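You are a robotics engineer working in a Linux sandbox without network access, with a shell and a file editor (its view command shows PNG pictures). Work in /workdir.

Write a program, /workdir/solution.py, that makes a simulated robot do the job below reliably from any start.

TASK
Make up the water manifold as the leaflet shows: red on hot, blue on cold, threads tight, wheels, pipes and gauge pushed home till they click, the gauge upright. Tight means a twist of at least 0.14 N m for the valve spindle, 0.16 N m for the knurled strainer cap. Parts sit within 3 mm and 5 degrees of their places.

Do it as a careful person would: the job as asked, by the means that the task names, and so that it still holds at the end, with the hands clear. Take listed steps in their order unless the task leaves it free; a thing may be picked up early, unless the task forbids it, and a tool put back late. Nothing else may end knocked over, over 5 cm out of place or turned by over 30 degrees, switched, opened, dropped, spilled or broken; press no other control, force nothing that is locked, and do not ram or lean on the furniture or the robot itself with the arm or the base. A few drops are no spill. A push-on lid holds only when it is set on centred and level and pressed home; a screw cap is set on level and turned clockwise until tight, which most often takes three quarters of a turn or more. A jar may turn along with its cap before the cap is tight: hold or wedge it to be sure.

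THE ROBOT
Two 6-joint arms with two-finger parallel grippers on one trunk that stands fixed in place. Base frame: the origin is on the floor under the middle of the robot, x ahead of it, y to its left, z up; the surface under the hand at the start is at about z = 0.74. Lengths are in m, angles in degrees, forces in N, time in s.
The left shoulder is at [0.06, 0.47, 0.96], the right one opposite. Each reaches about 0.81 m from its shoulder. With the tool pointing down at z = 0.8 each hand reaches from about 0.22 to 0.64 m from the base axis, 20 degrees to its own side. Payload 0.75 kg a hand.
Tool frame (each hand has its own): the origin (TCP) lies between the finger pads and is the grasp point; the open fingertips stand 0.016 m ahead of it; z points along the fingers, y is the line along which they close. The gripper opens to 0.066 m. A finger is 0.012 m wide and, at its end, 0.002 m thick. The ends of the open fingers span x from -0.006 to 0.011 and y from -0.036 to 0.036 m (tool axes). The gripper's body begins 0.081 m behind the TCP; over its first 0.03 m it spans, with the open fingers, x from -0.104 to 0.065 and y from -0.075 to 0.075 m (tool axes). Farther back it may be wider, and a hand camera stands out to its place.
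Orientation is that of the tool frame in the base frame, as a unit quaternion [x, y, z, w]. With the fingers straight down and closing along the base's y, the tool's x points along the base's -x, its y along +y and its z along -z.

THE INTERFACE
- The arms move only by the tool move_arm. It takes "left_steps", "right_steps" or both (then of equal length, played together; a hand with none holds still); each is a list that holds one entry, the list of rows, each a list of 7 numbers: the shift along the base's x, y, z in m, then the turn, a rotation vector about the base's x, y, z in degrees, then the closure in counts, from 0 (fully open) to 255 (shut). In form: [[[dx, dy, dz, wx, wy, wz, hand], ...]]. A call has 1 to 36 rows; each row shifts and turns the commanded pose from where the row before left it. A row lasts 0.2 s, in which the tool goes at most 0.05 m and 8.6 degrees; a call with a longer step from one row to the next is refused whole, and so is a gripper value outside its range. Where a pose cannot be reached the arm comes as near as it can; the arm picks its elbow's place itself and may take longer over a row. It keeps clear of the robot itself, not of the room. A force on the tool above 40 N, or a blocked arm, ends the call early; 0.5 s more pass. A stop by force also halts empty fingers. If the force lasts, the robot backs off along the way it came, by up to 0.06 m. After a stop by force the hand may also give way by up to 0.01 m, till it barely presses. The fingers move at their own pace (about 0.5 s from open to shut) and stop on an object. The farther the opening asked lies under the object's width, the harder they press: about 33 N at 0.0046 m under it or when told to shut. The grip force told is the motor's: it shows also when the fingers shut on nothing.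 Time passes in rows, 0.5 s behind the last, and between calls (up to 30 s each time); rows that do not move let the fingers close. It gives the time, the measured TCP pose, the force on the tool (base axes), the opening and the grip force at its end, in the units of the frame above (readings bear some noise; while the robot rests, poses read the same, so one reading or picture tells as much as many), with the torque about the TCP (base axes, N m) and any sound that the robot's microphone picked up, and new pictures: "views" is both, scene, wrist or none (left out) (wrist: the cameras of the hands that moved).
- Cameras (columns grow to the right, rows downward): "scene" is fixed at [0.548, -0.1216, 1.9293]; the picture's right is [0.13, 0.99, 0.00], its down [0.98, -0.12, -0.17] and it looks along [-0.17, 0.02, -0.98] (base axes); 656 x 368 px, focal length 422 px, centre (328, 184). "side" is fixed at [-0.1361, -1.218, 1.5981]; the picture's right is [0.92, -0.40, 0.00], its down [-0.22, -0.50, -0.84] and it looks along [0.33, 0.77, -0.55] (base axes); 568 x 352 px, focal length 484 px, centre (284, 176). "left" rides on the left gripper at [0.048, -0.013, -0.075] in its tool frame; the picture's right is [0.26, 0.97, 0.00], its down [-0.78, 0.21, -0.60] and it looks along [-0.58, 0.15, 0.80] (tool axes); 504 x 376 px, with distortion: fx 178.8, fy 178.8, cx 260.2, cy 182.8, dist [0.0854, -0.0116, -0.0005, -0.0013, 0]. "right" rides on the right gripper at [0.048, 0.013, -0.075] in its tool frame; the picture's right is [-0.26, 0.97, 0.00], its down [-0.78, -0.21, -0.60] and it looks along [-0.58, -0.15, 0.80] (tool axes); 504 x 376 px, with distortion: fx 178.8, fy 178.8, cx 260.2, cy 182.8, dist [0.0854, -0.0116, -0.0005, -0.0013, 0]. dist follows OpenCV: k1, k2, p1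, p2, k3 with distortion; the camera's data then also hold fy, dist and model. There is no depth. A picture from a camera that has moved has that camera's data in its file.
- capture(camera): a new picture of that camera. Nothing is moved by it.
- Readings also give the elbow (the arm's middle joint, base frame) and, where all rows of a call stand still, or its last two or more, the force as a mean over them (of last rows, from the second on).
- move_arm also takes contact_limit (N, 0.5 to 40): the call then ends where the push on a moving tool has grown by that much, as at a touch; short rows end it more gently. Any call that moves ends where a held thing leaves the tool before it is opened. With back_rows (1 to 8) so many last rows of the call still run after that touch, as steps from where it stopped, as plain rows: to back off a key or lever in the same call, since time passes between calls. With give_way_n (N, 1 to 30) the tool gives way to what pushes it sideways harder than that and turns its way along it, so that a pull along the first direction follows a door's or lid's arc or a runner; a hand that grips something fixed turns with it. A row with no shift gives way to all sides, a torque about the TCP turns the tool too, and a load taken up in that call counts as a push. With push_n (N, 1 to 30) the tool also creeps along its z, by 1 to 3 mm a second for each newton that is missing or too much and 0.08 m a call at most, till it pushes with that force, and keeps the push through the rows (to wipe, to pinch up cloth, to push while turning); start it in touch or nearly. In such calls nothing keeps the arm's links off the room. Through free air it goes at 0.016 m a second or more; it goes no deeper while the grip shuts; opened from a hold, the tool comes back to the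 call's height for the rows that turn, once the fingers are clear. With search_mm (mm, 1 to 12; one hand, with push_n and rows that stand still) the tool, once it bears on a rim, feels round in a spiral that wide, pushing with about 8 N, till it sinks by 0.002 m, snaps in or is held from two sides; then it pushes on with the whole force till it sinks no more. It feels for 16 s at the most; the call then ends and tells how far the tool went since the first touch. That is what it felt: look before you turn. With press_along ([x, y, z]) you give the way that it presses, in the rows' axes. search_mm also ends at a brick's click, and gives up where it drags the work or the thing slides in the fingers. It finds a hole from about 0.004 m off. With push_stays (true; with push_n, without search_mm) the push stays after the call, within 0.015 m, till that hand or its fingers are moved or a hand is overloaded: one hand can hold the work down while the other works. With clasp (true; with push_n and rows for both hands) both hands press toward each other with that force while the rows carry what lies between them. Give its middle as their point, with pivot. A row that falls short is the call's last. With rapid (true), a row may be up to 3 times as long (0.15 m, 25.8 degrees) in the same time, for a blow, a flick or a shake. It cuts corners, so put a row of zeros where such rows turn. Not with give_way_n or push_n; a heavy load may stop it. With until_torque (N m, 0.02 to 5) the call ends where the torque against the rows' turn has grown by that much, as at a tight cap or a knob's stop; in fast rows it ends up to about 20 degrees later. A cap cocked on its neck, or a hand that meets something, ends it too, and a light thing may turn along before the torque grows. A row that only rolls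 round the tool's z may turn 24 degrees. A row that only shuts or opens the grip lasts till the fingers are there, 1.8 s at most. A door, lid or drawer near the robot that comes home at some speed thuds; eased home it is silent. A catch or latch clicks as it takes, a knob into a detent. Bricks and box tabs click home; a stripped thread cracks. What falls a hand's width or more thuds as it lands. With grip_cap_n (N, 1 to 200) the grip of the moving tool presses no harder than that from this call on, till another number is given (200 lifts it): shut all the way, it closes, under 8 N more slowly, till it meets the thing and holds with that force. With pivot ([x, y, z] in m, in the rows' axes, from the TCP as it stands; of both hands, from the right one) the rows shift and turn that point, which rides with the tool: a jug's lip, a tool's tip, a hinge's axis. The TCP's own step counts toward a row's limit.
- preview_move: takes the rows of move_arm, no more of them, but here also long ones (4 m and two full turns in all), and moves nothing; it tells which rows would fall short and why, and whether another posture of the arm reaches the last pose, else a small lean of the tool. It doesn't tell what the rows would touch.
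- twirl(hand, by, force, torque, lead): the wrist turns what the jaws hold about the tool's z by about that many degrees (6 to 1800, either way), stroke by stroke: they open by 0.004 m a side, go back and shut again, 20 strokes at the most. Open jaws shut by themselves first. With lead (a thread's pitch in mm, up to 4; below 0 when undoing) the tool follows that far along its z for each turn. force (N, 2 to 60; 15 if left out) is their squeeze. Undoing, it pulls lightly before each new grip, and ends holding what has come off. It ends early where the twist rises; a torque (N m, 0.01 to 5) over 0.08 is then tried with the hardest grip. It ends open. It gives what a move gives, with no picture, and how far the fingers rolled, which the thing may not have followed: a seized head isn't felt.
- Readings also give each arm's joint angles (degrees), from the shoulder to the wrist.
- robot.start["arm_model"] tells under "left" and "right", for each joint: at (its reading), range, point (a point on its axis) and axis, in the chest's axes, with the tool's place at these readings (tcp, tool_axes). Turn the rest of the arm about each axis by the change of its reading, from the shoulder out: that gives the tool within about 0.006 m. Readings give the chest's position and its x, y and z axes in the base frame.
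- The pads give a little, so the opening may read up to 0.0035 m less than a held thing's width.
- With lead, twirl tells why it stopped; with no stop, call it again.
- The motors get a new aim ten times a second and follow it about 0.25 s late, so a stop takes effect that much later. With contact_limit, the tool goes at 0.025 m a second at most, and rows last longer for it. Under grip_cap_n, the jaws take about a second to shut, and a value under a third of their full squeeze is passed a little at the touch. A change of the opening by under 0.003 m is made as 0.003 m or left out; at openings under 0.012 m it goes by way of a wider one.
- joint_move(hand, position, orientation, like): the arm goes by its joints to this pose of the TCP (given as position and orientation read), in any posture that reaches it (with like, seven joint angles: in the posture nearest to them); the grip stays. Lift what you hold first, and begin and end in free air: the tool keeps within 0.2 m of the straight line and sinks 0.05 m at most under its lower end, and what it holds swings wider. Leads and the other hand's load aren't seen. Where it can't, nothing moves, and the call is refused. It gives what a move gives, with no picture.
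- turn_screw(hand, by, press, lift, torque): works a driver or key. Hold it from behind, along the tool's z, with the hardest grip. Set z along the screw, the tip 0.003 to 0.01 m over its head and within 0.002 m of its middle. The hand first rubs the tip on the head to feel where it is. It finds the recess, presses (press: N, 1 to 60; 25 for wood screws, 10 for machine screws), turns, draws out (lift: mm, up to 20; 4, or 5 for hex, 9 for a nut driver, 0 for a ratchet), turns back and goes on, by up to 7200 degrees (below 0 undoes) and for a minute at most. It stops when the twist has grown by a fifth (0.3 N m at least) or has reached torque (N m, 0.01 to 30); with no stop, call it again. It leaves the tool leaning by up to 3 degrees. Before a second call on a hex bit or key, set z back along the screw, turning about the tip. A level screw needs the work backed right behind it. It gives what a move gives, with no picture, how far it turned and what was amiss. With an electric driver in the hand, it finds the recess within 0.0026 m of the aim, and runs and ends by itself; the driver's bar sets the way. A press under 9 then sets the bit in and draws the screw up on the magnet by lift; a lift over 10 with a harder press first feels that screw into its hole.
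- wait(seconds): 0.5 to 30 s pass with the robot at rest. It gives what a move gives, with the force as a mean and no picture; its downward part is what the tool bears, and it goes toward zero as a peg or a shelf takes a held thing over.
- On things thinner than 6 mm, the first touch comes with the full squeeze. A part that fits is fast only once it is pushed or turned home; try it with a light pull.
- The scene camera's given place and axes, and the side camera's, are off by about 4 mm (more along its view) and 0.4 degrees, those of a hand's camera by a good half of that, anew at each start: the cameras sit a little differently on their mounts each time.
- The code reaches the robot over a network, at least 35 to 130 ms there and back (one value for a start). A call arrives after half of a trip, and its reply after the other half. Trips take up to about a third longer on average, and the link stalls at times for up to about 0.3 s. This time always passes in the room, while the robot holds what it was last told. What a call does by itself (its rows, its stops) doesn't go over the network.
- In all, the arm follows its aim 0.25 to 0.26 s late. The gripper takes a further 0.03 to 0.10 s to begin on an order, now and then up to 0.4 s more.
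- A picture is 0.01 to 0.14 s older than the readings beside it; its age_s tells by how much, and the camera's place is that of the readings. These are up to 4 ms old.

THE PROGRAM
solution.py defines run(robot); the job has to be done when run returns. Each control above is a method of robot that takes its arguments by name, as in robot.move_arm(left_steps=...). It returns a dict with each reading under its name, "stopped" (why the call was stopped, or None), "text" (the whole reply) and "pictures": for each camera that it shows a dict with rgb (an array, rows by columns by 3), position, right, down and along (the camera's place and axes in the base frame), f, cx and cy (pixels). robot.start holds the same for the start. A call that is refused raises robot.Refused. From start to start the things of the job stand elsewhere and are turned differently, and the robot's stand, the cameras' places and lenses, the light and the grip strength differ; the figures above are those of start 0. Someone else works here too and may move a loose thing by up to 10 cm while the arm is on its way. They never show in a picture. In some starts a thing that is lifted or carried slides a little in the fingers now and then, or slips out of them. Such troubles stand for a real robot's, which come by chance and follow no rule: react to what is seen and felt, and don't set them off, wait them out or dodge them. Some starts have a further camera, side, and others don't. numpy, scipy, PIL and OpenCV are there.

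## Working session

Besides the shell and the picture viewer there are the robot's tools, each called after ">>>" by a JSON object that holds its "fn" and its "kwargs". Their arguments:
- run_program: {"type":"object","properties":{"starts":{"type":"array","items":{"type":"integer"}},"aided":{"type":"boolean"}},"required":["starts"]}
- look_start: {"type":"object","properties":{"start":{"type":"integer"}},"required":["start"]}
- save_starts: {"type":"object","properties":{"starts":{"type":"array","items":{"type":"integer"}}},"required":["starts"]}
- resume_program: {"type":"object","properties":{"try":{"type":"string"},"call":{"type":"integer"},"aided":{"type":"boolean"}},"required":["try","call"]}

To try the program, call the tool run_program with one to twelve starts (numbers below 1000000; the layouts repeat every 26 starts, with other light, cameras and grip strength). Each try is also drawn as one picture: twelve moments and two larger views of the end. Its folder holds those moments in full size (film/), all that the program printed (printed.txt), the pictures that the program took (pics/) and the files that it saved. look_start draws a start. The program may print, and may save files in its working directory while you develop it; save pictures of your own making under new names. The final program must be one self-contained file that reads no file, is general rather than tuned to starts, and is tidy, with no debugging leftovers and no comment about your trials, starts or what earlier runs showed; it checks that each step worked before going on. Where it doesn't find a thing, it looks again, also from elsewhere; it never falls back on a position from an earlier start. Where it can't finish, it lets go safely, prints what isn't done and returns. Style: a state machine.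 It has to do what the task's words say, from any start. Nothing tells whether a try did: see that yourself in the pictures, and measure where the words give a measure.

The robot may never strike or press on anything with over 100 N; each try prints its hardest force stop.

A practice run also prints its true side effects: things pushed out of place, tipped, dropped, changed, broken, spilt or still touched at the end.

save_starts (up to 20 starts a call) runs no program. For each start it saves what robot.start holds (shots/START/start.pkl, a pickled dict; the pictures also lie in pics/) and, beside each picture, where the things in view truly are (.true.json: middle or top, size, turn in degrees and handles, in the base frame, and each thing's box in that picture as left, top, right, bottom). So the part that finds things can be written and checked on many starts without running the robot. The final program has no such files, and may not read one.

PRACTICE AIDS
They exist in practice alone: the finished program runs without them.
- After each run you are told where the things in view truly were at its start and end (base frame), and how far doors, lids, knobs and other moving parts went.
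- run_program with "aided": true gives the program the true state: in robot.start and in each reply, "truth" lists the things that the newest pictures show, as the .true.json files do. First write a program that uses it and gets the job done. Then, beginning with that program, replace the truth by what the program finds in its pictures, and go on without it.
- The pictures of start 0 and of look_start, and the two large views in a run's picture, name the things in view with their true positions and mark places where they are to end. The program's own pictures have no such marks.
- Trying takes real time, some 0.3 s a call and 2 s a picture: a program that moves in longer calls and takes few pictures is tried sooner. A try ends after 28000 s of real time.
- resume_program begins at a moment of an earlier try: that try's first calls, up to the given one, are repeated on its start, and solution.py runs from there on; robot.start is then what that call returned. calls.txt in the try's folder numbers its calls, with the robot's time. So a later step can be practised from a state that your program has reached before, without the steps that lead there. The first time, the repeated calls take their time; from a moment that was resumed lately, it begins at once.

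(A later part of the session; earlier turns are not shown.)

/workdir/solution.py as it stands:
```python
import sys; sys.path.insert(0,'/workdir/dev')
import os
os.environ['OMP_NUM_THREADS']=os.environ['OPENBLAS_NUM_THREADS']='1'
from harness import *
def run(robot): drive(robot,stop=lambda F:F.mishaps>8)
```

>>> {"fn": "run_program", "kwargs": {"starts": [0,10,15,16,18,21,24,25], "aided": true}}

```text
start 0: the program ran to its end; ended at 2132 s after 1346 calls; force stops 0; side effects: mani gauge is still touched; picture: runs/029_start0/film.png
truly, at the start (base frame, m): mesh strainer middle [0.333, -0.505, 0.787], turned -75.0 degrees; valve spindle middle [0.387, -0.593, 0.752], turned -112.0 degrees; red handwheel middle [0.399, 0.068, 0.751], turned 72.0 degrees; red pipe tail middle [0.337, 0.187, 0.754], turned -90.0 degrees; valve spindle middle [0.333, -0.313, 0.752], turned -141.0 degrees; red handwheel middle [0.605, 0.26, 0.751], turned -49.0 degrees; red pipe tail middle [0.337, 0.281, 0.754], turned -90.0 degrees; valve spindle middle [0.345, -0.228, 0.752], turned 23.0 degrees; blue handwheel middle [0.608, -0.023, 0.751], turned -150.0 degrees; blue pipe tail middle [0.337, 0.137, 0.754], turned -90.0 degrees; valve spindle middle [0.401, -0.144, 0.752], turned 178.0 degrees; blue handwheel middle [0.424, -0.002, 0.751], turned 32.0 degrees; blue pipe tail middle [0.337, 0.235, 0.754], turned -90.0 degrees; knurled strainer cap middle [0.433, -0.487, 0.773], turned -116.0 degrees; pressure gauge middle [0.281, -0.08, 0.763], turned 68.0 degrees
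truly, at the end (base frame, m): mesh strainer middle [0.515, -0.29, 0.817], turned -61.0 degrees; valve spindle middle [0.515, 0.055, 0.828], turned 90.0 degrees; red handwheel middle [0.515, 0.055, 0.849], turned 92.0 degrees; red pipe tail middle [0.337, 0.187, 0.754], turned -90.0 degrees; valve spindle middle [0.515, -0.155, 0.828], turned 92.0 degrees; red handwheel middle [0.515, -0.01, 0.849], turned -13.0 degrees; red pipe tail middle [0.337, 0.281, 0.754], turned -90.0 degrees; valve spindle middle [0.515, -0.01, 0.828], turned 104.0 degrees; blue handwheel middle [0.515, -0.09, 0.849], turned -120.0 degrees; blue pipe tail middle [0.337, 0.137, 0.754], turned -90.0 degrees; valve spindle middle [0.515, -0.09, 0.828], turned 87.0 degrees; blue handwheel middle [0.515, -0.155, 0.849], turned 75.0 degrees; blue pipe tail middle [0.337, 0.235, 0.754], turned -90.0 degrees; knurled strainer cap middle [0.515, -0.29, 0.843], turned -37.0 degrees; pressure gauge middle [0.347, -0.008, 0.856], turned -105.0 degrees; leaflet middle [0.776, -0.118, 0.873], turned -94.0 degrees
pick: the strainer is not between the fingers
pick: the strainer is not between the fingers
pick: the strainer is not between the fingers
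pick: the strainer is not between the fingers
choose: no strainer can be taken
insert: the right arm stopped (right hand): the held thing left the tool; the commanded pose is now the measured one
close_in: the gauge is not where it was
close_in: the gauge is not where it was
close_in: the gauge is not where it was
lay: there is no place to lay the gauge
lay: there is no place to lay the gauge
lay: there is no place to lay the gauge
lay: there is no place to lay the gauge

start 10: the program ran to its end; ended at 3951 s after 2322 calls; force stops 0; side effects: none; picture: runs/029_start10/film.png
truly, at the start (base frame, m): mesh strainer middle [0.427, -0.478, 0.787], turned -112.0 degrees; valve spindle middle [0.601, -0.154, 0.755], turned 179.0 degrees; red handwheel middle [0.665, 0.078, 0.751], turned -146.0 degrees; red pipe tail middle [0.387, 0.187, 0.754], turned -90.0 degrees; valve spindle middle [0.389, -0.319, 0.752], turned 141.0 degrees; red handwheel middle [0.531, 0.202, 0.751], turned 134.0 degrees; red pipe tail middle [0.387, 0.281, 0.754], turned -90.0 degrees; valve spindle middle [0.623, -0.36, 0.752], turned -168.0 degrees; blue handwheel middle [0.504, 0.299, 0.751], turned 19.0 degrees; blue pipe tail middle [0.387, 0.137, 0.754], turned -90.0 degrees; valve spindle middle [0.47, -0.267, 0.752], turned -135.0 degrees; blue handwheel middle [0.453, 0.432, 0.751], turned 97.0 degrees; blue pipe tail middle [0.387, 0.235, 0.754], turned -90.0 degrees; knurled strainer cap middle [0.481, -0.48, 0.773], turned -87.0 degrees; pressure gauge middle [0.476, -0.066, 0.763], turned -6.0 degrees
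truly, at the end (base frame, m): mesh strainer middle [0.565, -0.289, 0.817], turned 10.0 degrees; valve spindle middle [0.601, -0.154, 0.755], turned 179.0 degrees; red handwheel middle [0.336, -0.006, 0.751], turned 104.0 degrees; red pipe tail middle [0.484, 0.055, 0.785], turned -90.0 degrees; valve spindle middle [0.565, 0.055, 0.828], turned 154.0 degrees; red handwheel middle [0.565, 0.055, 0.849], turned 88.0 degrees; red pipe tail middle [0.484, -0.01, 0.785], turned -90.0 degrees; valve spindle middle [0.565, -0.09, 0.828], turned 31.0 degrees; blue handwheel middle [0.565, -0.09, 0.849], turned 89.0 degrees; blue pipe tail middle [0.484, -0.155, 0.785], turned -90.0 degrees; valve spindle middle [0.565, -0.01, 0.828], turned 117.0 degrees; blue handwheel middle [0.453, 0.432, 0.751], turned 97.0 degrees; blue pipe tail middle [0.484, -0.09, 0.785], turned -90.0 degrees; knurled strainer cap middle [0.565, -0.29, 0.843], turned -167.0 degrees; pressure gauge middle [0.565, -0.222, 0.827], turned -91.0 degrees; folded orange t-shirt middle [0.495, 0.688, 0.769], turned -89.0 degrees
choose: no spindle can be taken
choose: no spindle can be taken
choose: no spindle can be taken
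choose: no spindle can be taken
choose: no spindle can be taken
choose: no spindle can be taken
insert: the right arm stopped (right hand): the held thing left the tool; the commanded pose is now the measured one
choose: no spindle can be taken
choose: no spindle can be taken
choose: no spindle can be taken
choose: no spindle can be taken
pick: the fingers did not close on the strainer as they should
pick: the fingers did not close on the strainer as they should
choose: no strainer can be taken

start 15: the program ran to its end; ended at 1809 s after 1295 calls; force stops 0; side effects: none; picture: runs/029_start15/film.png
truly, at the start (base frame, m): mesh strainer middle [0.342, -0.458, 0.787], turned -98.0 degrees; valve spindle middle [0.282, -0.548, 0.752], turned -113.0 degrees; red handwheel middle [0.616, 0.031, 0.751], turned -115.0 degrees; red pipe tail middle [0.337, 0.237, 0.754], turned -90.0 degrees; valve spindle middle [0.591, -0.358, 0.752], turned -78.0 degrees; red handwheel middle [0.61, 0.245, 0.751], turned -7.0 degrees; red pipe tail middle [0.337, 0.331, 0.754], turned -90.0 degrees; valve spindle middle [0.393, -0.118, 0.752], turned 77.0 degrees; blue handwheel middle [0.461, 0.215, 0.751], turned 168.0 degrees; blue pipe tail middle [0.337, 0.187, 0.754], turned -90.0 degrees; valve spindle middle [0.291, -0.162, 0.752], turned 139.0 degrees; blue handwheel middle [0.302, 0.419, 0.751], turned 171.0 degrees; blue pipe tail middle [0.337, 0.285, 0.754], turned -90.0 degrees; knurled strainer cap middle [0.425, -0.451, 0.773], turned -98.0 degrees; pressure gauge middle [0.29, -0.268, 0.763], turned 111.0 degrees
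truly, at the end (base frame, m): mesh strainer middle [0.516, -0.239, 0.817], turned -63.0 degrees; valve spindle middle [0.515, -0.105, 0.828], turned 86.0 degrees; red handwheel middle [0.617, 0.023, 0.751], turned -124.0 degrees; red pipe tail middle [0.434, 0.105, 0.785], turned -90.0 degrees; valve spindle middle [0.515, -0.04, 0.828], turned 77.0 degrees; red handwheel middle [0.515, 0.04, 0.849], turned -29.0 degrees; red pipe tail middle [0.434, 0.04, 0.785], turned -90.0 degrees; valve spindle middle [0.515, 0.105, 0.828], turned -16.0 degrees; blue handwheel middle [0.515, -0.105, 0.849], turned -120.0 degrees; blue pipe tail middle [0.434, -0.04, 0.785], turned -90.0 degrees; valve spindle middle [0.515, 0.04, 0.828], turned 103.0 degrees; blue handwheel middle [0.515, -0.04, 0.849], turned -122.0 degrees; blue pipe tail middle [0.434, -0.105, 0.785], turned -90.0 degrees; knurled strainer cap middle [0.515, -0.24, 0.843], turned -5.0 degrees; pressure gauge middle [0.515, -0.172, 0.827], turned -89.0 degrees; folded orange t-shirt middle [0.445, 0.738, 0.769], turned -89.0 degrees
choose: no red wheel can be taken
choose: no red wheel can be taken
choose: no red wheel can be taken
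choose: no red wheel can be taken
choose: no red wheel can be taken
choose: no red wheel can be taken
close_in: the strainer is not where it was

start 16: the program ran to its end; ended at 2784 s after 1630 calls; force stops 0; side effects: none; picture: runs/029_start16/film.png
truly, at the start (base frame, m): mesh strainer middle [0.333, -0.404, 0.787], turned -86.0 degrees; valve spindle middle [0.375, 0.073, 0.752], turned -132.0 degrees; red handwheel middle [0.62, 0.169, 0.751], turned -116.0 degrees; red pipe tail middle [0.337, 0.287, 0.754], turned -90.0 degrees; valve spindle middle [0.433, -0.208, 0.752], turned -76.0 degrees; red handwheel middle [0.585, 0.031, 0.751], turned 18.0 degrees; red pipe tail middle [0.337, 0.381, 0.754], turned -90.0 degrees; valve spindle middle [0.555, -0.53, 0.752], turned 112.0 degrees; blue handwheel middle [0.502, 0.264, 0.751], turned 74.0 degrees; blue pipe tail middle [0.337, 0.237, 0.754], turned -90.0 degrees; valve spindle middle [0.396, 0.005, 0.752], turned 175.0 degrees; blue handwheel middle [0.43, 0.44, 0.751], turned -18.0 degrees; blue pipe tail middle [0.337, 0.335, 0.754], turned -90.0 degrees; knurled strainer cap middle [0.438, -0.356, 0.773], turned -74.0 degrees; pressure gauge middle [0.408, -0.123, 0.763], turned -109.0 degrees
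truly, at the end (base frame, m): mesh strainer middle [0.335, -0.404, 0.787], turned -91.0 degrees; valve spindle middle [0.515, 0.01, 0.828], turned 46.0 degrees; red handwheel middle [0.515, 0.155, 0.849], turned -108.0 degrees; red pipe tail middle [0.434, 0.09, 0.785], turned -90.0 degrees; valve spindle middle [0.515, 0.09, 0.828], turned 151.0 degrees; red handwheel middle [0.515, 0.09, 0.849], turned 90.0 degrees; red pipe tail middle [0.434, 0.155, 0.785], turned -90.0 degrees; valve spindle middle [0.515, 0.155, 0.828], turned 1.0 degrees; blue handwheel middle [0.515, 0.01, 0.849], turned 121.0 degrees; blue pipe tail middle [0.434, 0.01, 0.785], turned -90.0 degrees; valve spindle middle [0.515, -0.055, 0.828], turned 67.0 degrees; blue handwheel middle [0.515, -0.055, 0.849], turned 31.0 degrees; blue pipe tail middle [0.434, -0.055, 0.785], turned -90.0 degrees; knurled strainer cap middle [0.438, -0.356, 0.773], turned -74.0 degrees; pressure gauge middle [0.515, -0.122, 0.827], turned -90.0 degrees; folded orange t-shirt middle [0.445, 0.788, 0.769], turned -89.0 degrees
pick: the red wheel is not between the fingers
close_in: the strainer is not where it was
pick: the right arm stopped in row 4 (right hand): the held thing left the tool; the commanded pose is now the measured one
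close_in: the strainer is not where it was
close_in: the strainer is not where it was
close_in: the strainer is not where it was
close_in: the strainer is not where it was
close_in: the strainer is not where it was
choose: no strainer can be taken
close_in: the strainer is not where it was
close_in: the strainer is not where it was
pick: the strainer is not between the fingers

start 18: the program ran to its end; ended at 1180 s after 713 calls; force stops 0; side effects: mani spindle3 is still touched; picture: runs/029_start18/film.png
truly, at the start (base frame, m): mesh strainer middle [0.402, -0.398, 0.787], turned -91.0 degrees; valve spindle middle [0.418, -0.171, 0.752], turned -172.0 degrees; red handwheel middle [0.375, 0.085, 0.751], turned 31.0 degrees; red pipe tail middle [0.387, 0.287, 0.754], turned -90.0 degrees; valve spindle middle [0.351, -0.219, 0.752], turned -66.0 degrees; red handwheel middle [0.491, 0.42, 0.751], turned -91.0 degrees; red pipe tail middle [0.387, 0.381, 0.754], turned -90.0 degrees; valve spindle middle [0.333, 0.007, 0.752], turned 14.0 degrees; blue handwheel middle [0.329, 0.161, 0.751], turned -22.0 degrees; blue pipe tail middle [0.387, 0.237, 0.754], turned -90.0 degrees; valve spindle middle [0.63, -0.113, 0.752], turned 25.0 degrees; blue handwheel middle [0.561, 0.312, 0.751], turned 139.0 degrees; blue pipe tail middle [0.387, 0.335, 0.754], turned -90.0 degrees; knurled strainer cap middle [0.489, -0.356, 0.773], turned -108.0 degrees; pressure gauge middle [0.426, -0.084, 0.763], turned 103.0 degrees
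truly, at the end (base frame, m): mesh strainer middle [0.402, -0.398, 0.787], turned -91.0 degrees; valve spindle middle [0.565, -0.055, 0.828], turned 104.0 degrees; red handwheel middle [0.375, 0.085, 0.751], turned 31.0 degrees; red pipe tail middle [0.387, 0.287, 0.754], turned -90.0 degrees; valve spindle middle [0.565, 0.09, 0.828], turned 76.0 degrees; red handwheel middle [0.491, 0.42, 0.751], turned -91.0 degrees; red pipe tail middle [0.387, 0.381, 0.754], turned -90.0 degrees; valve spindle middle [0.565, 0.01, 0.828], turned 154.0 degrees; blue handwheel middle [0.329, 0.161, 0.751], turned -22.0 degrees; blue pipe tail middle [0.387, 0.237, 0.754], turned -90.0 degrees; valve spindle middle [0.344, -0.086, 0.818], turned 176.0 degrees; blue handwheel middle [0.561, 0.312, 0.751], turned 139.0 degrees; blue pipe tail middle [0.387, 0.335, 0.754], turned -90.0 degrees; knurled strainer cap middle [0.489, -0.356, 0.773], turned -108.0 degrees; pressure gauge middle [0.426, -0.084, 0.763], turned 103.0 degrees
choose: no spindle can be taken
lay: the spindle is not seen in the fingers
lay: the spindle is not seen in the fingers
lay: the spindle is not seen in the fingers
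lay: the spindle is not seen in the fingers
lay: the spindle is not seen in the fingers
lay: the spindle is not seen in the fingers
lay: the spindle is not seen in the fingers
lay: the spindle is not seen in the fingers
lay: the spindle is not seen in the fingers

start 21: the program ran to its end; ended at 904 s after 605 calls; force stops 0; side effects: mani spindle1 is still touched; mani spindle1 does not stay where it was left; picture: runs/029_start21/film.png
truly, at the start (base frame, m): mesh strainer middle [0.426, -0.286, 0.787], turned -81.0 degrees; valve spindle middle [0.344, 0.021, 0.752], turned -85.0 degrees; red handwheel middle [0.473, 0.45, 0.751], turned 126.0 degrees; red pipe tail middle [0.337, 0.337, 0.754], turned -90.0 degrees; valve spindle middle [0.556, 0.142, 0.755], turned 20.0 degrees; red handwheel middle [0.586, 0.301, 0.751], turned -111.0 degrees; red pipe tail middle [0.337, 0.431, 0.754], turned -90.0 degrees; valve spindle middle [0.554, -0.014, 0.755], turned 82.0 degrees; blue handwheel middle [0.583, 0.454, 0.751], turned 54.0 degrees; blue pipe tail middle [0.337, 0.287, 0.754], turned -90.0 degrees; valve spindle middle [0.305, -0.072, 0.752], turned -158.0 degrees; blue handwheel middle [0.328, 0.212, 0.751], turned 50.0 degrees; blue pipe tail middle [0.337, 0.385, 0.754], turned -90.0 degrees; knurled strainer cap middle [0.429, -0.346, 0.773], turned -69.0 degrees; pressure gauge middle [0.518, -0.324, 0.763], turned 106.0 degrees
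truly, at the end (base frame, m): mesh strainer middle [0.426, -0.286, 0.787], turned -81.0 degrees; valve spindle middle [0.515, 0.06, 0.828], turned 76.0 degrees; red handwheel middle [0.473, 0.45, 0.751], turned 126.0 degrees; red pipe tail middle [0.337, 0.337, 0.754], turned -90.0 degrees; valve spindle middle [0.324, -0.007, 0.828], turned 165.0 degrees; red handwheel middle [0.586, 0.301, 0.751], turned -111.0 degrees; red pipe tail middle [0.337, 0.431, 0.754], turned -90.0 degrees; valve spindle middle [0.515, -0.005, 0.828], turned 89.0 degrees; blue handwheel middle [0.583, 0.454, 0.751], turned 54.0 degrees; blue pipe tail middle [0.337, 0.287, 0.754], turned -90.0 degrees; valve spindle middle [0.515, 0.14, 0.828], turned -14.0 degrees; blue handwheel middle [0.328, 0.212, 0.751], turned 50.0 degrees; blue pipe tail middle [0.337, 0.385, 0.754], turned -90.0 degrees; knurled strainer cap middle [0.429, -0.346, 0.773], turned -69.0 degrees; pressure gauge middle [0.518, -0.324, 0.763], turned 106.0 degrees; leaflet middle [0.754, -0.093, 0.873], turned -87.0 degrees
close_in: the spindle is not where it was
pick: the spindle is not seen in the fingers
lay: the spindle is not seen in the fingers
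lay: the spindle is not seen in the fingers
lay: the spindle is not seen in the fingers
lay: the spindle is not seen in the fingers
lay: the spindle is not seen in the fingers
lay: the spindle is not seen in the fingers
lay: the spindle is not seen in the fingers
lay: the spindle is not seen in the fingers

start 24: the program ran to its end; ended at 1690 s after 1241 calls; force stops 0; side effects: none; picture: runs/029_start24/film.png
truly, at the start (base frame, m): mesh strainer middle [0.412, -0.467, 0.787], turned -88.0 degrees; valve spindle middle [0.301, -0.137, 0.752], turned 50.0 degrees; red handwheel middle [0.576, 0.443, 0.751], turned 150.0 degrees; red pipe tail middle [0.387, 0.237, 0.754], turned -90.0 degrees; valve spindle middle [0.428, -0.029, 0.752], turned -127.0 degrees; red handwheel middle [0.629, -0.055, 0.751], turned 78.0 degrees; red pipe tail middle [0.387, 0.331, 0.754], turned -90.0 degrees; valve spindle middle [0.477, -0.21, 0.752], turned -28.0 degrees; blue handwheel middle [0.369, 0.063, 0.751], turned -73.0 degrees; blue pipe tail middle [0.387, 0.187, 0.754], turned -90.0 degrees; valve spindle middle [0.404, -0.187, 0.752], turned 9.0 degrees; blue handwheel middle [0.683, 0.178, 0.751], turned 64.0 degrees; blue pipe tail middle [0.387, 0.285, 0.754], turned -90.0 degrees; knurled strainer cap middle [0.486, -0.454, 0.773], turned -86.0 degrees; pressure gauge middle [0.452, -0.577, 0.763], turned -145.0 degrees
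truly, at the end (base frame, m): mesh strainer middle [0.566, -0.24, 0.817], turned 10.0 degrees; valve spindle middle [0.565, -0.105, 0.828], turned 94.0 degrees; red handwheel middle [0.565, 0.04, 0.849], turned 135.0 degrees; red pipe tail middle [0.484, 0.105, 0.785], turned -90.0 degrees; valve spindle middle [0.565, 0.04, 0.828], turned 92.0 degrees; red handwheel middle [0.565, 0.105, 0.849], turned -134.0 degrees; red pipe tail middle [0.484, 0.04, 0.785], turned -90.0 degrees; valve spindle middle [0.565, -0.04, 0.828], turned 92.0 degrees; blue handwheel middle [0.565, -0.04, 0.849], turned -59.0 degrees; blue pipe tail middle [0.484, -0.105, 0.785], turned -90.0 degrees; valve spindle middle [0.565, 0.105, 0.828], turned 0.0 degrees; blue handwheel middle [0.565, -0.105, 0.849], turned -75.0 degrees; blue pipe tail middle [0.484, -0.04, 0.785], turned -90.0 degrees; knurled strainer cap middle [0.565, -0.24, 0.843], turned -34.0 degrees; pressure gauge middle [0.565, -0.172, 0.827], turned -89.0 degrees; folded orange t-shirt middle [0.495, 0.738, 0.769], turned -89.0 degrees
close_in: the spindle is not where it was
close_in: the strainer is not where it was

start 25: the program ran to its end; ended at 1807 s after 1262 calls; force stops 0; side effects: none; picture: runs/029_start25/film.png
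truly, at the start (base frame, m): mesh strainer middle [0.421, -0.401, 0.787], turned -109.0 degrees; valve spindle middle [0.309, -0.368, 0.752], turned -166.0 degrees; red handwheel middle [0.586, 0.316, 0.751], turned -124.0 degrees; red pipe tail middle [0.387, 0.287, 0.754], turned -90.0 degrees; valve spindle middle [0.438, -0.101, 0.752], turned -138.0 degrees; red handwheel middle [0.579, 0.471, 0.751], turned 169.0 degrees; red pipe tail middle [0.387, 0.381, 0.754], turned -90.0 degrees; valve spindle middle [0.636, -0.128, 0.752], turned 120.0 degrees; blue handwheel middle [0.427, 0.122, 0.751], turned -16.0 degrees; blue pipe tail middle [0.387, 0.237, 0.754], turned -90.0 degrees; valve spindle middle [0.475, -0.186, 0.752], turned 115.0 degrees; blue handwheel middle [0.516, 0.259, 0.751], turned -105.0 degrees; blue pipe tail middle [0.387, 0.335, 0.754], turned -90.0 degrees; knurled strainer cap middle [0.488, -0.418, 0.773], turned -79.0 degrees; pressure gauge middle [0.644, -0.055, 0.763], turned -9.0 degrees
truly, at the end (base frame, m): mesh strainer middle [0.565, -0.191, 0.817], turned 97.0 degrees; valve spindle middle [0.565, 0.09, 0.828], turned -3.0 degrees; red handwheel middle [0.565, 0.155, 0.849], turned -135.0 degrees; red pipe tail middle [0.484, 0.09, 0.785], turned -90.0 degrees; valve spindle middle [0.565, -0.055, 0.828], turned 90.0 degrees; red handwheel middle [0.565, 0.09, 0.849], turned 107.0 degrees; red pipe tail middle [0.484, 0.155, 0.785], turned -90.0 degrees; valve spindle middle [0.565, 0.01, 0.828], turned 77.0 degrees; blue handwheel middle [0.565, 0.01, 0.849], turned -90.0 degrees; blue pipe tail middle [0.484, 0.01, 0.785], turned -90.0 degrees; valve spindle middle [0.565, 0.155, 0.828], turned 12.0 degrees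; blue handwheel middle [0.565, -0.055, 0.849], turned -75.0 degrees; blue pipe tail middle [0.484, -0.055, 0.785], turned -90.0 degrees; knurled strainer cap middle [0.565, -0.19, 0.843], turned -35.0 degrees; pressure gauge middle [0.565, -0.122, 0.827], turned -90.0 degrees
close_in: the spindle is not where it was
screw: the left arm stopped in row 4 (left hand): the held thing left the tool; the commanded pose is now the measured one
choose: no spindle can be taken
close_in: the strainer is not where it was
close_in: the gauge is not where it was
pick: the gauge is not between the fingers
close_in: the blue pipe is not where it was
```

```bash
cd /workdir; sort -k2 -n /tmp/mem.log | tail -2; ls runs | tail -9; for s in 0 10 15 16 18 21 24 25; do tail -1 runs/029_start$s/log.txt | cut -c1-200; done; python dev/lg.py 029_start0 | cut -c1-520
```

```text
bash: line 169: setsid: command not found
028_start1
029_start0
029_start10
029_start15
029_start16
029_start18
029_start21
029_start24
029_start25
>> undone ['gauge', 'red pipe 2', 'red pipe 1', 'blue pipe 3', 'blue pipe 4'] calls 1346 real 2481 cpu 344
>> undone ['spindle 2', 'spindle 4', 'red wheel 2', 'blue wheel 4'] calls 2322 real 4348 cpu 635
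>> undone ['red wheel 1'] calls 1295 real 2149 cpu 202
>> undone ['strainer', 'strainer cap'] calls 1625 real 3300 cpu 726
>> undone ['spindle 1', 'blue wheel 3', 'blue wheel 4', 'red wheel 2', 'red wheel 1', 'strainer', 'strainer cap', 'gauge', 'blue pipe 3', 'blue pipe 4', 'red pipe 2', 'red pipe 1'] calls 707 real 1317
>> undone ['spindle 1', 'blue wheel 4', 'blue wheel 3', 'red wheel 2', 'red wheel 1', 'strainer', 'strainer cap', 'gauge', 'blue pipe 4', 'blue pipe 3', 'red pipe 2', 'red pipe 1'] calls 597 real 1032
>> undone [] calls 1237 real 1966 cpu 118
>> undone [] calls 1259 real 2089 cpu 167
 [0 set_up] [3 calibrate]
 [34 survey]..........................................
 [158 choose] blue wheel 3 right 27.7 drag [ 93. -79. 10.] [ -0. -60. 0.] lean34 [158 close_in] [164 drag]..
 [172 choose] blue wheel 3 right 23.3 drag [ 92. -94. 11.] [ -0. -60. 0.] lean42 [172 close_in] [177 drag]..
 [184 choose] blue wheel 3 right 21.6 drag [ 92. -96. 11.] [ -0. -60. 0.] lean42 [184 close_in] [188 drag]..
 [195 choose] blue wheel 3 right 22.0 drag [ 92. -99. 11.] [ -0. -60. 0.] lean42 [195 close_in] [199 drag]..
 [206 choose] blue wheel 3 right 22.7 drag [ 93. -97. 10.] [ -0. -60. 0.] lean42 [206 close_in] [210 drag]..
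 [217 choose] blue wheel 3 right 24.5 drag [ 95. -90. 10.] [ -0. -60. 0.] lean34 [217 close_in] [221 drag]..
 [228 choose] blue wheel 3 right 20.9 lay [ 96. -104. 10.] w36 skew-13 lean30 [228 close_in] [232 pick] h.82 [238 lay] h.77
 [249 choose] spindle 2 right 4.2 insert [-169. -284. 11.] w25 skew0 lean45 [249 close_in] [253 pick] h.69 [263 insert] h.71 h.68 h.68[-0.3 -0.5 3.7] sink6.3(F11/21) h.71[0.6 -0. -6. ] [278 let_go] [281 screw] right 3.3 (30, 60)----------------- T(26.4/0.10/1.0) T(26.7/0.17/2.7) [382 inspect] seated 0.76 [ 0. 0.1 -12. ] OK
 [387 choose] spindle 1 right 9.1 lay [-125. -647. 11.] w25 skew0 lean0 [387 close_in] [393 pick] h.78 [399 lay] h.77
 [410 choose] spindle 1 left 4.8 insert [-132. -137. 12.] w25 skew0 lean30 [410 close_in] [415 pick] h.86 [421 insert] h.73 h.74 h.73[-0.7 -0.3 4. ] sink6.4(F11/20) h.78[-0.4 0.4 -6.5] [437 let_go] [440 screw] left 2.6 (20, 60)------------------ T(26.1/0.17/1.4)- T(26.1/0.24/1.8)- T(26.1/0.27/1.4)-- T(26.1/0.28/1.0)- T(26.1/0.24/1.6) T(26.1/0.24/1.5) [585 inspect] seated 0.72 [ -0.1 0.1 -12.1] OK
 [590 choose] spindle 3 right 6.8 insert [-114. -199. 12.] w25 skew0 lean25 [590 close_in] [595 pick] h.80 [601 insert] h.81 h.82 h.80[-0.3 2.7 4.7] sink6.7(F11/18) h.80[0. 0.2 -6.5] [617 let_go] [620 screw] right 1.7 (20, 120)--------- T(25.8/0.22/1.2)- T(25.8/0.24/1.8) T(25.8/0.26/1.5) [709 inspect] seated 0.72 [ 0.2 0. -12. ] OK
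 [714 choose] spindle 4 right 11.0 lay [-260. -392. 12.] w25 skew-0 lean20 [714 close_in] [719 pick] h.77 [729 lay] h.81
 [740 choose] strainer right 13.6 lay [ 33. -49. 30.] w22 skew12 lean27 [740 close_in] [745 pick] >>pick: the strainer is not between the fingers
 [746 recover]
 [749 survey]..
 [754 choose] strainer right 21.6 lay [ 33. -49. 30.] w22 skew12 lean27 [754 close_in] [759 pick] >>pick: the strainer is not between the fingers
 [760 recover]
 [763 survey].
 [765 choose] strainer right 29.6 lay [ 33. -49. 30.] w22 skew12 lean27 [765 close_in] [769 pick] >>pick: the strainer is not between the fingers
 [770 recover]
 [773 survey].
 [775 choose] strainer right 37.6 lay [ 33. -49. 30.] w22 skew12 lean27 [775 close_in] [779 pick] >>pick: the strainer is not between the fingers
 [780 recover]
 [783 survey].
 [785 choose] spindle 4 right 4.4 insert [-132. -137. 12.] w25 skew0 lean40 [785 close_in] [789 pick] h.86 [795 insert] h.71 h.75 h.74[-1.1 2.1 4. ] sink7.0(F11/21) h.71[-0.1 -0.3 -6.6] [811 let_go] [814 screw] right 0.6 (0, 180)----- T(24.9/0.34/1.7) T(24.9/0.37/0.8) [879 inspect] seated 0.80 [ 0. -0.1 -11.7] OK
 [884 choose] red wheel 2 left 1.2 insert [ 91. 204. 11.] w36 skew0 lean35 [884 close_in] [889 pick] h.81 [897 insert] h.87 h.81 h.80[0.5 1.5 3.7] sink10.8(F2/3) h.78[-0.2 0.7 -10.7] [910 push] snap sink12.6(F14/17) [914 let_go] [917 inspect] seated 0.91 [ -0.1 0.6 -12.5] OK
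 [920 choose] red wheel 1 left 0.9 insert [-116. 13. 11.] w36 skew0 lean20 [920 close_in] [925 pick] h.85 [931 insert] h.85 h.85 h.82[-0.3 -0.4 5.2] sink10.9(F2/2) h.78[0.1 -0. -11.3] [944 push] snap sink14.7(F20/21) [950 let_go] [953 inspect] seated 0.89 [ -0.1 0.6 -12.5] OK
 [956 choose] blue wheel 3 right 0.7 insert [-191. -32. 11.] w36 skew0 lean20 [956 close_in] [961 pick] h.87 [967 insert] h.87 h.86 h.86[1. -0. 7.2] sink10.2(F2/1) h.83[-1. -1.4 -10.1] [978 push] snap sink12.0(F14/19) [982 let_go] [985 inspect] seated 0.89 [ -0.4 0.4 -12.3] OK
 [989 choose] blue wheel 4 right 0.8 insert [-91. -56. 11.] w36 skew0 lean20 [989 close_in] [993 pick] h.82 [999 insert] h.83 h.83 h.80[-0.2 -0.8 3.9] sink11.0(F2/5) h.81[0.1 -0.4 -11.1] [1012 push] snap sink12.4(F11/20) [1015 let_go] [1018 inspect] seated 0.82 [ -0.2 0.5 -12.3] OK
 [1022 choose] strainer none >>choose: no strainer can be taken
 [1022 survey].........................
 [1093 choose] strainer right 0.4 insert [-178. -559. 46.] w22 skew0 lean16 [1093 close_in] [1098 pick] h.79 [1104 insert] h.73 h.68 h.73[-0.7 -0.2 2.5] sink33.5(F2/5) h.90[-0.6 0.4 -33.7] [1120 let_go] [1123 inspect] seated 0.82 [ 0. -0. -39.1] OK
 [1127 choose] strainer cap right 0.5 insert [ -78. -541. 33.] w38 skew0 lean14 [1127 close_in] [1131 pick] h.88 [1137 insert] h.87 h.86 h.87[-1. -0.8 3.7] sink11.6(F2/4) h.87[-0.2 0.2 -9.5] [1149 let_go] [1152 screw] right 0.1 (0, 180)------ T(39.6/0.31/0.7) T(39.6/0.29/1.3) [1219 inspect] seated 0.80 [ -0. -0.1 -14.2] OK
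 [1224 choose] dial 68.0/68 gauge right 1.1 insert [-235. -137. 22.] w49 skew0 lean15 [1226 close_in] [1229 pick] h.68 [1235 insert] !1236 joint_move stopped (right hand): the held thing left the tool; the commanded pose is now the measured one stopped (right hand): the held thin >>insert: the right arm stopped (right hand): the held thing left the tool; the commanded pose is now the measured one
 [1236 recover]
 [1239 survey]....................
 [1295 choose] gauge right 8.5 insert [ -77. -281. 24.] w49 skew0 lean47 [1295 close_in] >>close_in: the gauge is not where it was
 [1299 survey]...
 [1306 choose] gauge right 46.1 lay [ -88. -258. 22.] w49 skew-0 lean0 [1306 close_in] >>close_in: the gauge is not where it was
 [1308 choose] gauge right 6.9 lay [ -95. -256. 24.] w49 skew-0 lean30 [1308 close_in] >>close_in: the gauge is not where it was
 [1311 choose] gauge right 46.1 lay [ -90. -267. 22.] w49 skew0 lean0 [1311 close_in] [1315 pick] h.47 [1323 lay] h.49
 [1333 choose] gauge left 45.6 lay [-172. -57. 22.] w49 skew0 lean0 [1333 close_in] [1337 pick] h.70 [1343 lay] >>lay: there is no place to lay the gauge
 [1343 recover] [1344 insert] [1344 lay] >>lay: there is no place to lay the gauge
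 [1344 recover] [1345 lay] >>lay: there is no place to lay the gauge
 [1345 recover] [1346 insert] [1346 lay] >>lay: there is no place to lay the gauge
 [1346 recover] >>undone ['gauge', 'red pipe 2', 'red pipe 1', 'blue pipe 3', 'blue pipe 4'] calls 1346 real 2481 cpu 344
```

```bash
cd /workdir; ls; wc -l src/*.py; cat build.sh; ls runs 2>/dev/null | tail -20
```

```text
__pycache__
build.sh
dev
exp
pics
runs
shots
solution.py
src
start0
v
    10 src/m0_head.py
   170 src/m1_kin.py
   165 src/m2_arm.py
   188 src/m3_shape.py
   305 src/m4_vision.py
   171 src/m5_parts.py
   218 src/m6_find.py
   396 src/m7_plan.py
   167 src/m8_hands.py
   376 src/m9_states.py
  2166 total
#!/bin/bash
# usage: build.sh [experiment file]   (with one, solution.py is the experiment and imports dev/lib.py)
cd /workdir
out=dev/lib.py; : > $out
first=1
for f in src/m[0-9]*.py; do [ $first = 1 ] || printf '\n\n' >> $out; cat $f >> $out; first=0; done
if [ -n "$1" ]; then { echo "import sys; sys.path.insert(0,'/workdir/dev')"; cat "$1"; } > solution.py; else cp $out solution.py; fi
python -m py_compile $out solution.py
021_start0
022_start0
023_start0
024_start0
025_start0
026_start1
026_start3
027_start1
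027_start3
027_start4
027_start6
028_start1
029_start0
029_start10
029_start15
029_start16
029_start18
029_start21
029_start24
029_start25
```

```bash
cd /workdir; cat src/m0_head.py src/m1_kin.py src/m2_arm.py
```

```text
"""Makes up the water manifold: spindles, wheels, strainer, cap, gauge and pipes, in the leaflet's order."""

from collections import Counter

import cv2
import numpy as np
from scipy import ndimage
from scipy.optimize import least_squares, minimize
from scipy.spatial import ConvexHull
from scipy.spatial.transform import Rotation
# ---------------------------------------------------------------- geometry and kinematics

MM = 0.001
DEG = np.pi / 180
X, Y, Z = np.eye(3)
SIDES = ('left', 'right')
READING_SIGN = {'left': np.array([-1., 1, 1, -1, 1, -1]), 'right': np.ones(6)}
SHOULDER = {'left': np.array([0.06, 0.47, 0.96]), 'right': np.array([0.06, -0.47, 0.96])}
JOINT_MIN = np.radians([-175, -104, 2, -175, -105, -175])
JOINT_MAX = np.radians([175, 70, 178, 175, 126, 175])
UPPER_ARM = np.array([0.05955, 0, 0.3])
FOREARM = 0.3
HAND = 0.1997
MAX_OPENING = 0.066


def rot(axis, angle):
    """Rotation matrices about a coordinate axis, one for each angle."""
    i, j = (axis + 1) % 3, (axis + 2) % 3
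    m = np.zeros(np.shape(angle) + (3, 3))
    m[..., axis, axis] = 1
    m[..., i, i] = m[..., j, j] = np.cos(angle)
    m[..., j, i] = np.sin(angle)
    m[..., i, j] = -m[..., j, i]
    return m


def rot_x(angle):
    return rot(0, angle)


def rot_y(angle):
    return rot(1, angle)


def rot_z(angle):
    return rot(2, angle)


def to_matrix(vector):
    return cv2.Rodrigues(np.asarray(vector, float))[0]


def to_vector(matrix):
    return Rotation.from_matrix(matrix).as_rotvec()


def norm(v):
    return float(np.linalg.norm(v))


def unit(v):
    return np.asarray(v, float) / np.maximum(np.linalg.norm(v, axis=-1, keepdims=True), 1e-12)


def wrap(a, period=2 * np.pi):
    return (a + period / 2) % period - period / 2


def angle_between(a, b):
    return np.arccos(np.clip((unit(a) * unit(b)).sum(-1), -1, 1))


def heading(v):
    return np.arctan2(v[..., 1], v[..., 0])


def shortest_turn(a, b):
    """The smallest rotation that takes direction a to direction b."""
    axis = np.cross(a, b)
    if norm(axis) < 1e-9:
        axis = np.cross(a, X if abs(unit(a)[0]) < 0.9 else Y)
    return to_matrix(unit(axis) * angle_between(a, b))


def lattice(*ranges):
    return np.stack(np.meshgrid(*ranges, indexing='ij'), -1).reshape(-1, len(ranges))


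class Pose:
    """A rigid transform, or an array of them: place p and axes R."""

    def __init__(self, p=(0., 0., 0.), R=np.eye(3)):
        self.p, self.R = np.asarray(p, float), R
        if self.p.shape != R.shape[:-1]:
            shape = np.broadcast_shapes(self.p.shape, R.shape[:-1])
            self.p, self.R = np.broadcast_to(self.p, shape), np.broadcast_to(R, shape + (3,))

    def __matmul__(self, other):
        return Pose(self.p + (self.R @ other.p[..., None])[..., 0], self.R @ other.R)

    def __getitem__(self, index):
        return Pose(self.p[index], self.R[index])

    def inv(self):
        return Pose(-(self.p[..., None, :] @ self.R)[..., 0, :], self.R.swapaxes(-1, -2))

    def apply(self, points):
        return points @ self.R.swapaxes(-1, -2) + (self.p if self.p.ndim == 1 else self.p[..., None, :])

    def local(self, points):
        return (points - self.p) @ self.R

    def shifted(self, d):
        return Pose(self.p + d, self.R)

    def turned(self, turn, about):
        return Pose(about, turn) @ self.shifted(-about)

    def toward(self, other, t):
        return Pose(self.p + t * (other.p - self.p), to_matrix(t * to_vector(other.R @ self.R.T)) @ self.R)

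    @property
    def axis(self):
        return self.R[..., 2]


def stack(poses, axis=0):
    return Pose(np.stack([pose.p for pose in poses], axis), np.stack([pose.R for pose in poses], axis))


def tool_axes(azimuth, lean, roll=0.0):
    """Fingers down, then leaned so that they point toward azimuth; the camera is on the low side."""
    return rot_z(azimuth) @ rot_y(np.pi - lean) @ rot_z(roll)


def chain(side, q):
    """Tool pose, joint axes and a point on each axis."""
    r1 = rot_z(q[..., 0])
    r2 = r1 @ rot_y(q[..., 1])
    r3 = r2 @ rot_y(q[..., 2])
    r4 = r3 @ rot_z(q[..., 3])
    r5 = r4 @ rot_y(q[..., 4])
    r6 = r5 @ rot_z(q[..., 5])
    elbow = SHOULDER[side] + r2 @ UPPER_ARM
    base, wrist = np.broadcast_to(SHOULDER[side], elbow.shape), elbow + r3[..., 2] * FOREARM
    axes = np.stack([r1[..., 2], r2[..., 1], r3[..., 1], r4[..., 2], r5[..., 1], r6[..., 2]], -2)
    return Pose(wrist + r6[..., 2] * HAND, r6), axes, np.stack([base, base, elbow, wrist, wrist, wrist], -2)


def forward(side, q):
    return chain(side, q)[0]


def jacobian(side, q, point=None):
    tool, axes, points = chain(side, q)
    return np.vstack([np.cross(axes, (tool.p if point is None else point) - points).T, axes.T])


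def postures(side, tool):
    """The joint angles that give each tool pose, with the wrist bent one way and the other; NaN where none do."""
    w = tool.p - tool.axis * HAND - SHOULDER[side]
    upper, bend = norm(UPPER_ARM), np.arctan2(UPPER_ARM[0], UPPER_ARM[2])
    c = ((w * w).sum(-1) - upper ** 2 - FOREARM ** 2) / (2 * upper * FOREARM)
    e = np.arccos(np.clip(c, -1, 1))
    q1, q3 = heading(w), e + bend
    q2 = np.arctan2(np.hypot(w[..., 0], w[..., 1]), w[..., 2]) - bend
    q2 = q2 - np.arctan2(FOREARM * np.sin(e), upper + FOREARM * c)
    m = rot_y(-q2 - q3) @ rot_z(-q1) @ tool.R
    q4, q5, q6 = heading(m[..., 2]), np.arccos(np.clip(m[..., 2, 2], -1, 1)), np.arctan2(m[..., 2, 1], -m[..., 2, 0])
    q = np.stack([np.stack([q1, q2, q3, q4, q5, q6], -1),
                  np.stack([q1, q2, q3, wrap(q4 + np.pi), -q5, wrap(q6 + np.pi)], -1)], -2)
    q[~(((q > JOINT_MIN) & (q < JOINT_MAX)).all(-1) & (np.abs(c) < 1)[..., None])] = np.nan
    return q


def inverse(side, tool, near):
    """The joint angles nearest to `near` that give this tool pose, or None."""
    options = [q for q in postures(side, tool) if not np.isnan(q[0])]
    return min(options, key=lambda q: np.abs(q - near)[3:].sum()) if options else None
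# ---------------------------------------------------------------- arm control

STIFFNESS = np.array([180., 185, 360, 40, 110, 30])
ROW_SHIFT = 0.048
ROW_TURN = 8.4 * DEG
MAX_ROWS = 36


class Trouble(Exception):
    """A step did not go as planned; the state machine decides how to go on."""


class Arm:
    """One arm. Its soft joints sag and stick, so each is aimed past its goal by what it is known to trail."""

    def __init__(self, robot, side):
        self.robot, self.side = robot, side
        self.offset = np.zeros(6)
        self.trail = np.zeros((2, 6))
        self.way = np.zeros(6)
        self.closure = 0
        self.command = None
        self.clicks = 0
        self.read(robot.start)

    def read(self, reply):
        """Blends the coarse joint readings with the finer reading of the tool's pose."""
        side = self.side
        q = np.radians(np.delete(np.array(reply[side + '_joint angles'], float), 2)) * READING_SIGN[side]
        tool = forward(side, q)
        turn = Rotation.from_quat(reply[side + '_orientation']).as_matrix() @ tool.R.T
        weight = np.repeat([1 / (0.05 * MM), 1 / (0.04 * DEG)], 3)
        rows = np.vstack([jacobian(side, q) * weight[:, None], np.eye(6) / (0.03 * DEG)])
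        miss = np.r_[np.r_[reply[side + '_position'] - tool.p, to_vector(turn)] * weight, np.zeros(6)]
        self.q = q + np.linalg.lstsq(rows, miss, rcond=None)[0]
        self.opening = reply[side + '_opening']
        self.torque = np.array(reply[side + '_ft_torque'], float)
        heard = ' '.join(line for line in reply.get('text', '').splitlines() if line.startswith('heard'))
        self.clicks += ('snap' in heard or 'click' in heard) - ('pop' in heard)
        self.reply = reply

    @property
    def tool(self):
        return forward(self.side, self.q + self.offset)

    def solve(self, tool, near=None):
        q = inverse(self.side, tool, self.q if near is None else near)
        return None if q is None else q - self.offset

    def aim(self, q, way):
        """The command that brings the joints to q when each comes from the given side (-1 to 1)."""
        upper, fore = np.sin(q[1] + 0.2), np.sin(q[1] + q[2])
        tool, axes, _ = chain(self.side, q)
        hand = axes @ np.cross(tool.axis, -Z)
        sag = np.array([0, 1.0 * upper + 0.72 * fore + 0.08 * hand[1], 0.33 * fore + 0.19 * hand[2],
                        0.2 * hand[3], 0.25 * hand[4], 0])
        friction = np.array([0.145, 0.58 * upper + 0.83 * fore + 0.15 * hand[1], 0.41, 0.09, 0.17, 0.11])
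        learned = self.trail[0] * (1 - way) / 2 + self.trail[1] * (1 + way) / 2
        return q + (friction * way - sag) * DEG + learned

    def learn(self, goal, gain):
        miss = np.clip(goal - self.q, -0.5 * DEG, 0.5 * DEG) * gain * np.abs(self.way)
        self.trail[0] += miss * np.where(self.way < 0, 1, 0.3)
        self.trail[1] += miss * np.where(self.way > 0, 1, 0.3)
        self.trail = np.clip(self.trail, -0.8 * DEG, 0.8 * DEG)

    def swing(self, q, splits=3):
        """Goes by the joints through free air, in halves if need be; this also makes the command known again."""
        self.way = np.where(np.abs(q - self.q) > 0.5 * DEG, np.sign(q - self.q), 0)
        command = np.clip(self.aim(q, self.way), JOINT_MIN, JOINT_MAX)
        tool = forward(self.side, command)
        like = np.insert(np.degrees(command * READING_SIGN[self.side]), 2, 0)
        try:
            self.read(self.robot.joint_move(hand=self.side, position=tool.p.tolist(), like=like.tolist(),
                                            orientation=Rotation.from_matrix(tool.R).as_quat().tolist()))
        except self.robot.Refused as why:
            if not splits:
                raise Trouble(f'the {self.side} arm cannot swing there ({why})')
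            self.swing((self.q + q) / 2, splits - 1)
            return self.swing(q, splits - 1)
        self.command = command
        self.check_stop()

    def check_stop(self):
        if self.reply['stopped'] or 'out of reach' in self.reply['text']:
            self.command = None
            raise Trouble(f"the {self.side} arm {self.reply['stopped'] or 'fell short'}")

    def play(self, commands, closures=None, **options):
        """Sends joint commands, one a row, as the tool steps that move_arm takes."""
        if self.command is None:
            self.command = self.q.copy()
        closures = closures or [self.closure] * len(commands)
        rows, last = [], forward(self.side, self.command)
        for command, closure in zip(commands, closures):
            tool = forward(self.side, command)
            shift, turn = tool.p - last.p, to_vector(tool.R @ last.R.T)
            n = max(1, int(np.ceil(max(norm(shift) / ROW_SHIFT, norm(turn) / ROW_TURN))))
            rows += [(np.r_[shift, np.degrees(turn)] / n).tolist() + [int(closure)]] * n
            last = tool
        self.closure = closures[-1]
        self.command = commands[-1]
        for i in range(0, len(rows), MAX_ROWS):
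            self.read(self.robot.move_arm(**{self.side + '_steps': [rows[i:i + MAX_ROWS]]}, **options))
            self.check_stop()

    def joints_along(self, path):
        qs = [self.q]
        for tool in path:
            qs.append(self.solve(tool, qs[-1]))
            if qs[-1] is None or np.abs(qs[-1] - qs[-2]).max() > 50 * DEG:
                raise Trouble(f'a pose is out of the reach of the {self.side} arm')
        return qs[1:]

    def commands_along(self, qs):
        commands, turning = [], self.q.copy()
        for q in qs:
            moved = np.abs(q - turning) > 0.04 * DEG
            self.way = np.where(moved, np.sign(q - turning), self.way if commands else 0)
            turning = np.where(moved, q, turning)
            commands.append(self.aim(q, self.way))
        return commands

    def follow(self, path, gain=0.15, **options):
        qs = self.joints_along(path)
        self.play(self.commands_along(qs), **options)
        self.learn(qs[-1], gain)

    def line(self, goal, step=0.02, start=None):
        """Poses on the straight way to the goal; the last steps are shorter, to arrive gently."""
        start = start or self.tool
        size = max(norm(goal.p - start.p) / step, norm(to_vector(goal.R @ start.R.T)) / (7 * DEG))
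        n = max(1, int(np.ceil(size)))
        ts = np.arange(1, n + 1) / n
        if size > 0.5:
            ts = np.r_[ts[:-1], 1 - 0.25 / n, 1]
        return [start.toward(goal, t) for t in ts]

    def go(self, goal, step=0.02, **options):
        self.follow(self.line(goal, step), **options)

    def press(self, path, force, point):
        """Follows the path while the point (in the tool frame) pushes with that force."""
        qs = self.joints_along(path)
        bends = [jacobian(self.side, q + self.offset, tool.apply(point))[:3].T @ force / STIFFNESS
                 for q, tool in zip(qs, path)]
        self.play([command + bend for command, bend in zip(self.commands_along(qs), bends)])

    def arrive(self, goal, way, within=1.5 * MM):
        """Comes to the goal from a little way off in that direction, and again while it ends too far from it."""
        for attempt in range(7):
            self.go(goal.shifted(way * 5 * MM))
            self.go(goal, gain=0.25)
            if norm(goal.p - self.tool.p) < within + attempt * 0.3 * MM:
                return
        raise Trouble(f'the {self.side} hand does not get to its goal')

    def relax(self):
        """Stays where it is and presses on nothing."""
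        self.way = np.zeros(6)
        self.play([self.aim(self.q, self.way)])

    def grip(self, opening, **options):
        closure = int(round(255 * (1 - np.clip(opening / MAX_OPENING, 0, 1))))
        self.play([self.command if self.command is not None else self.q], [closure], **options)
```

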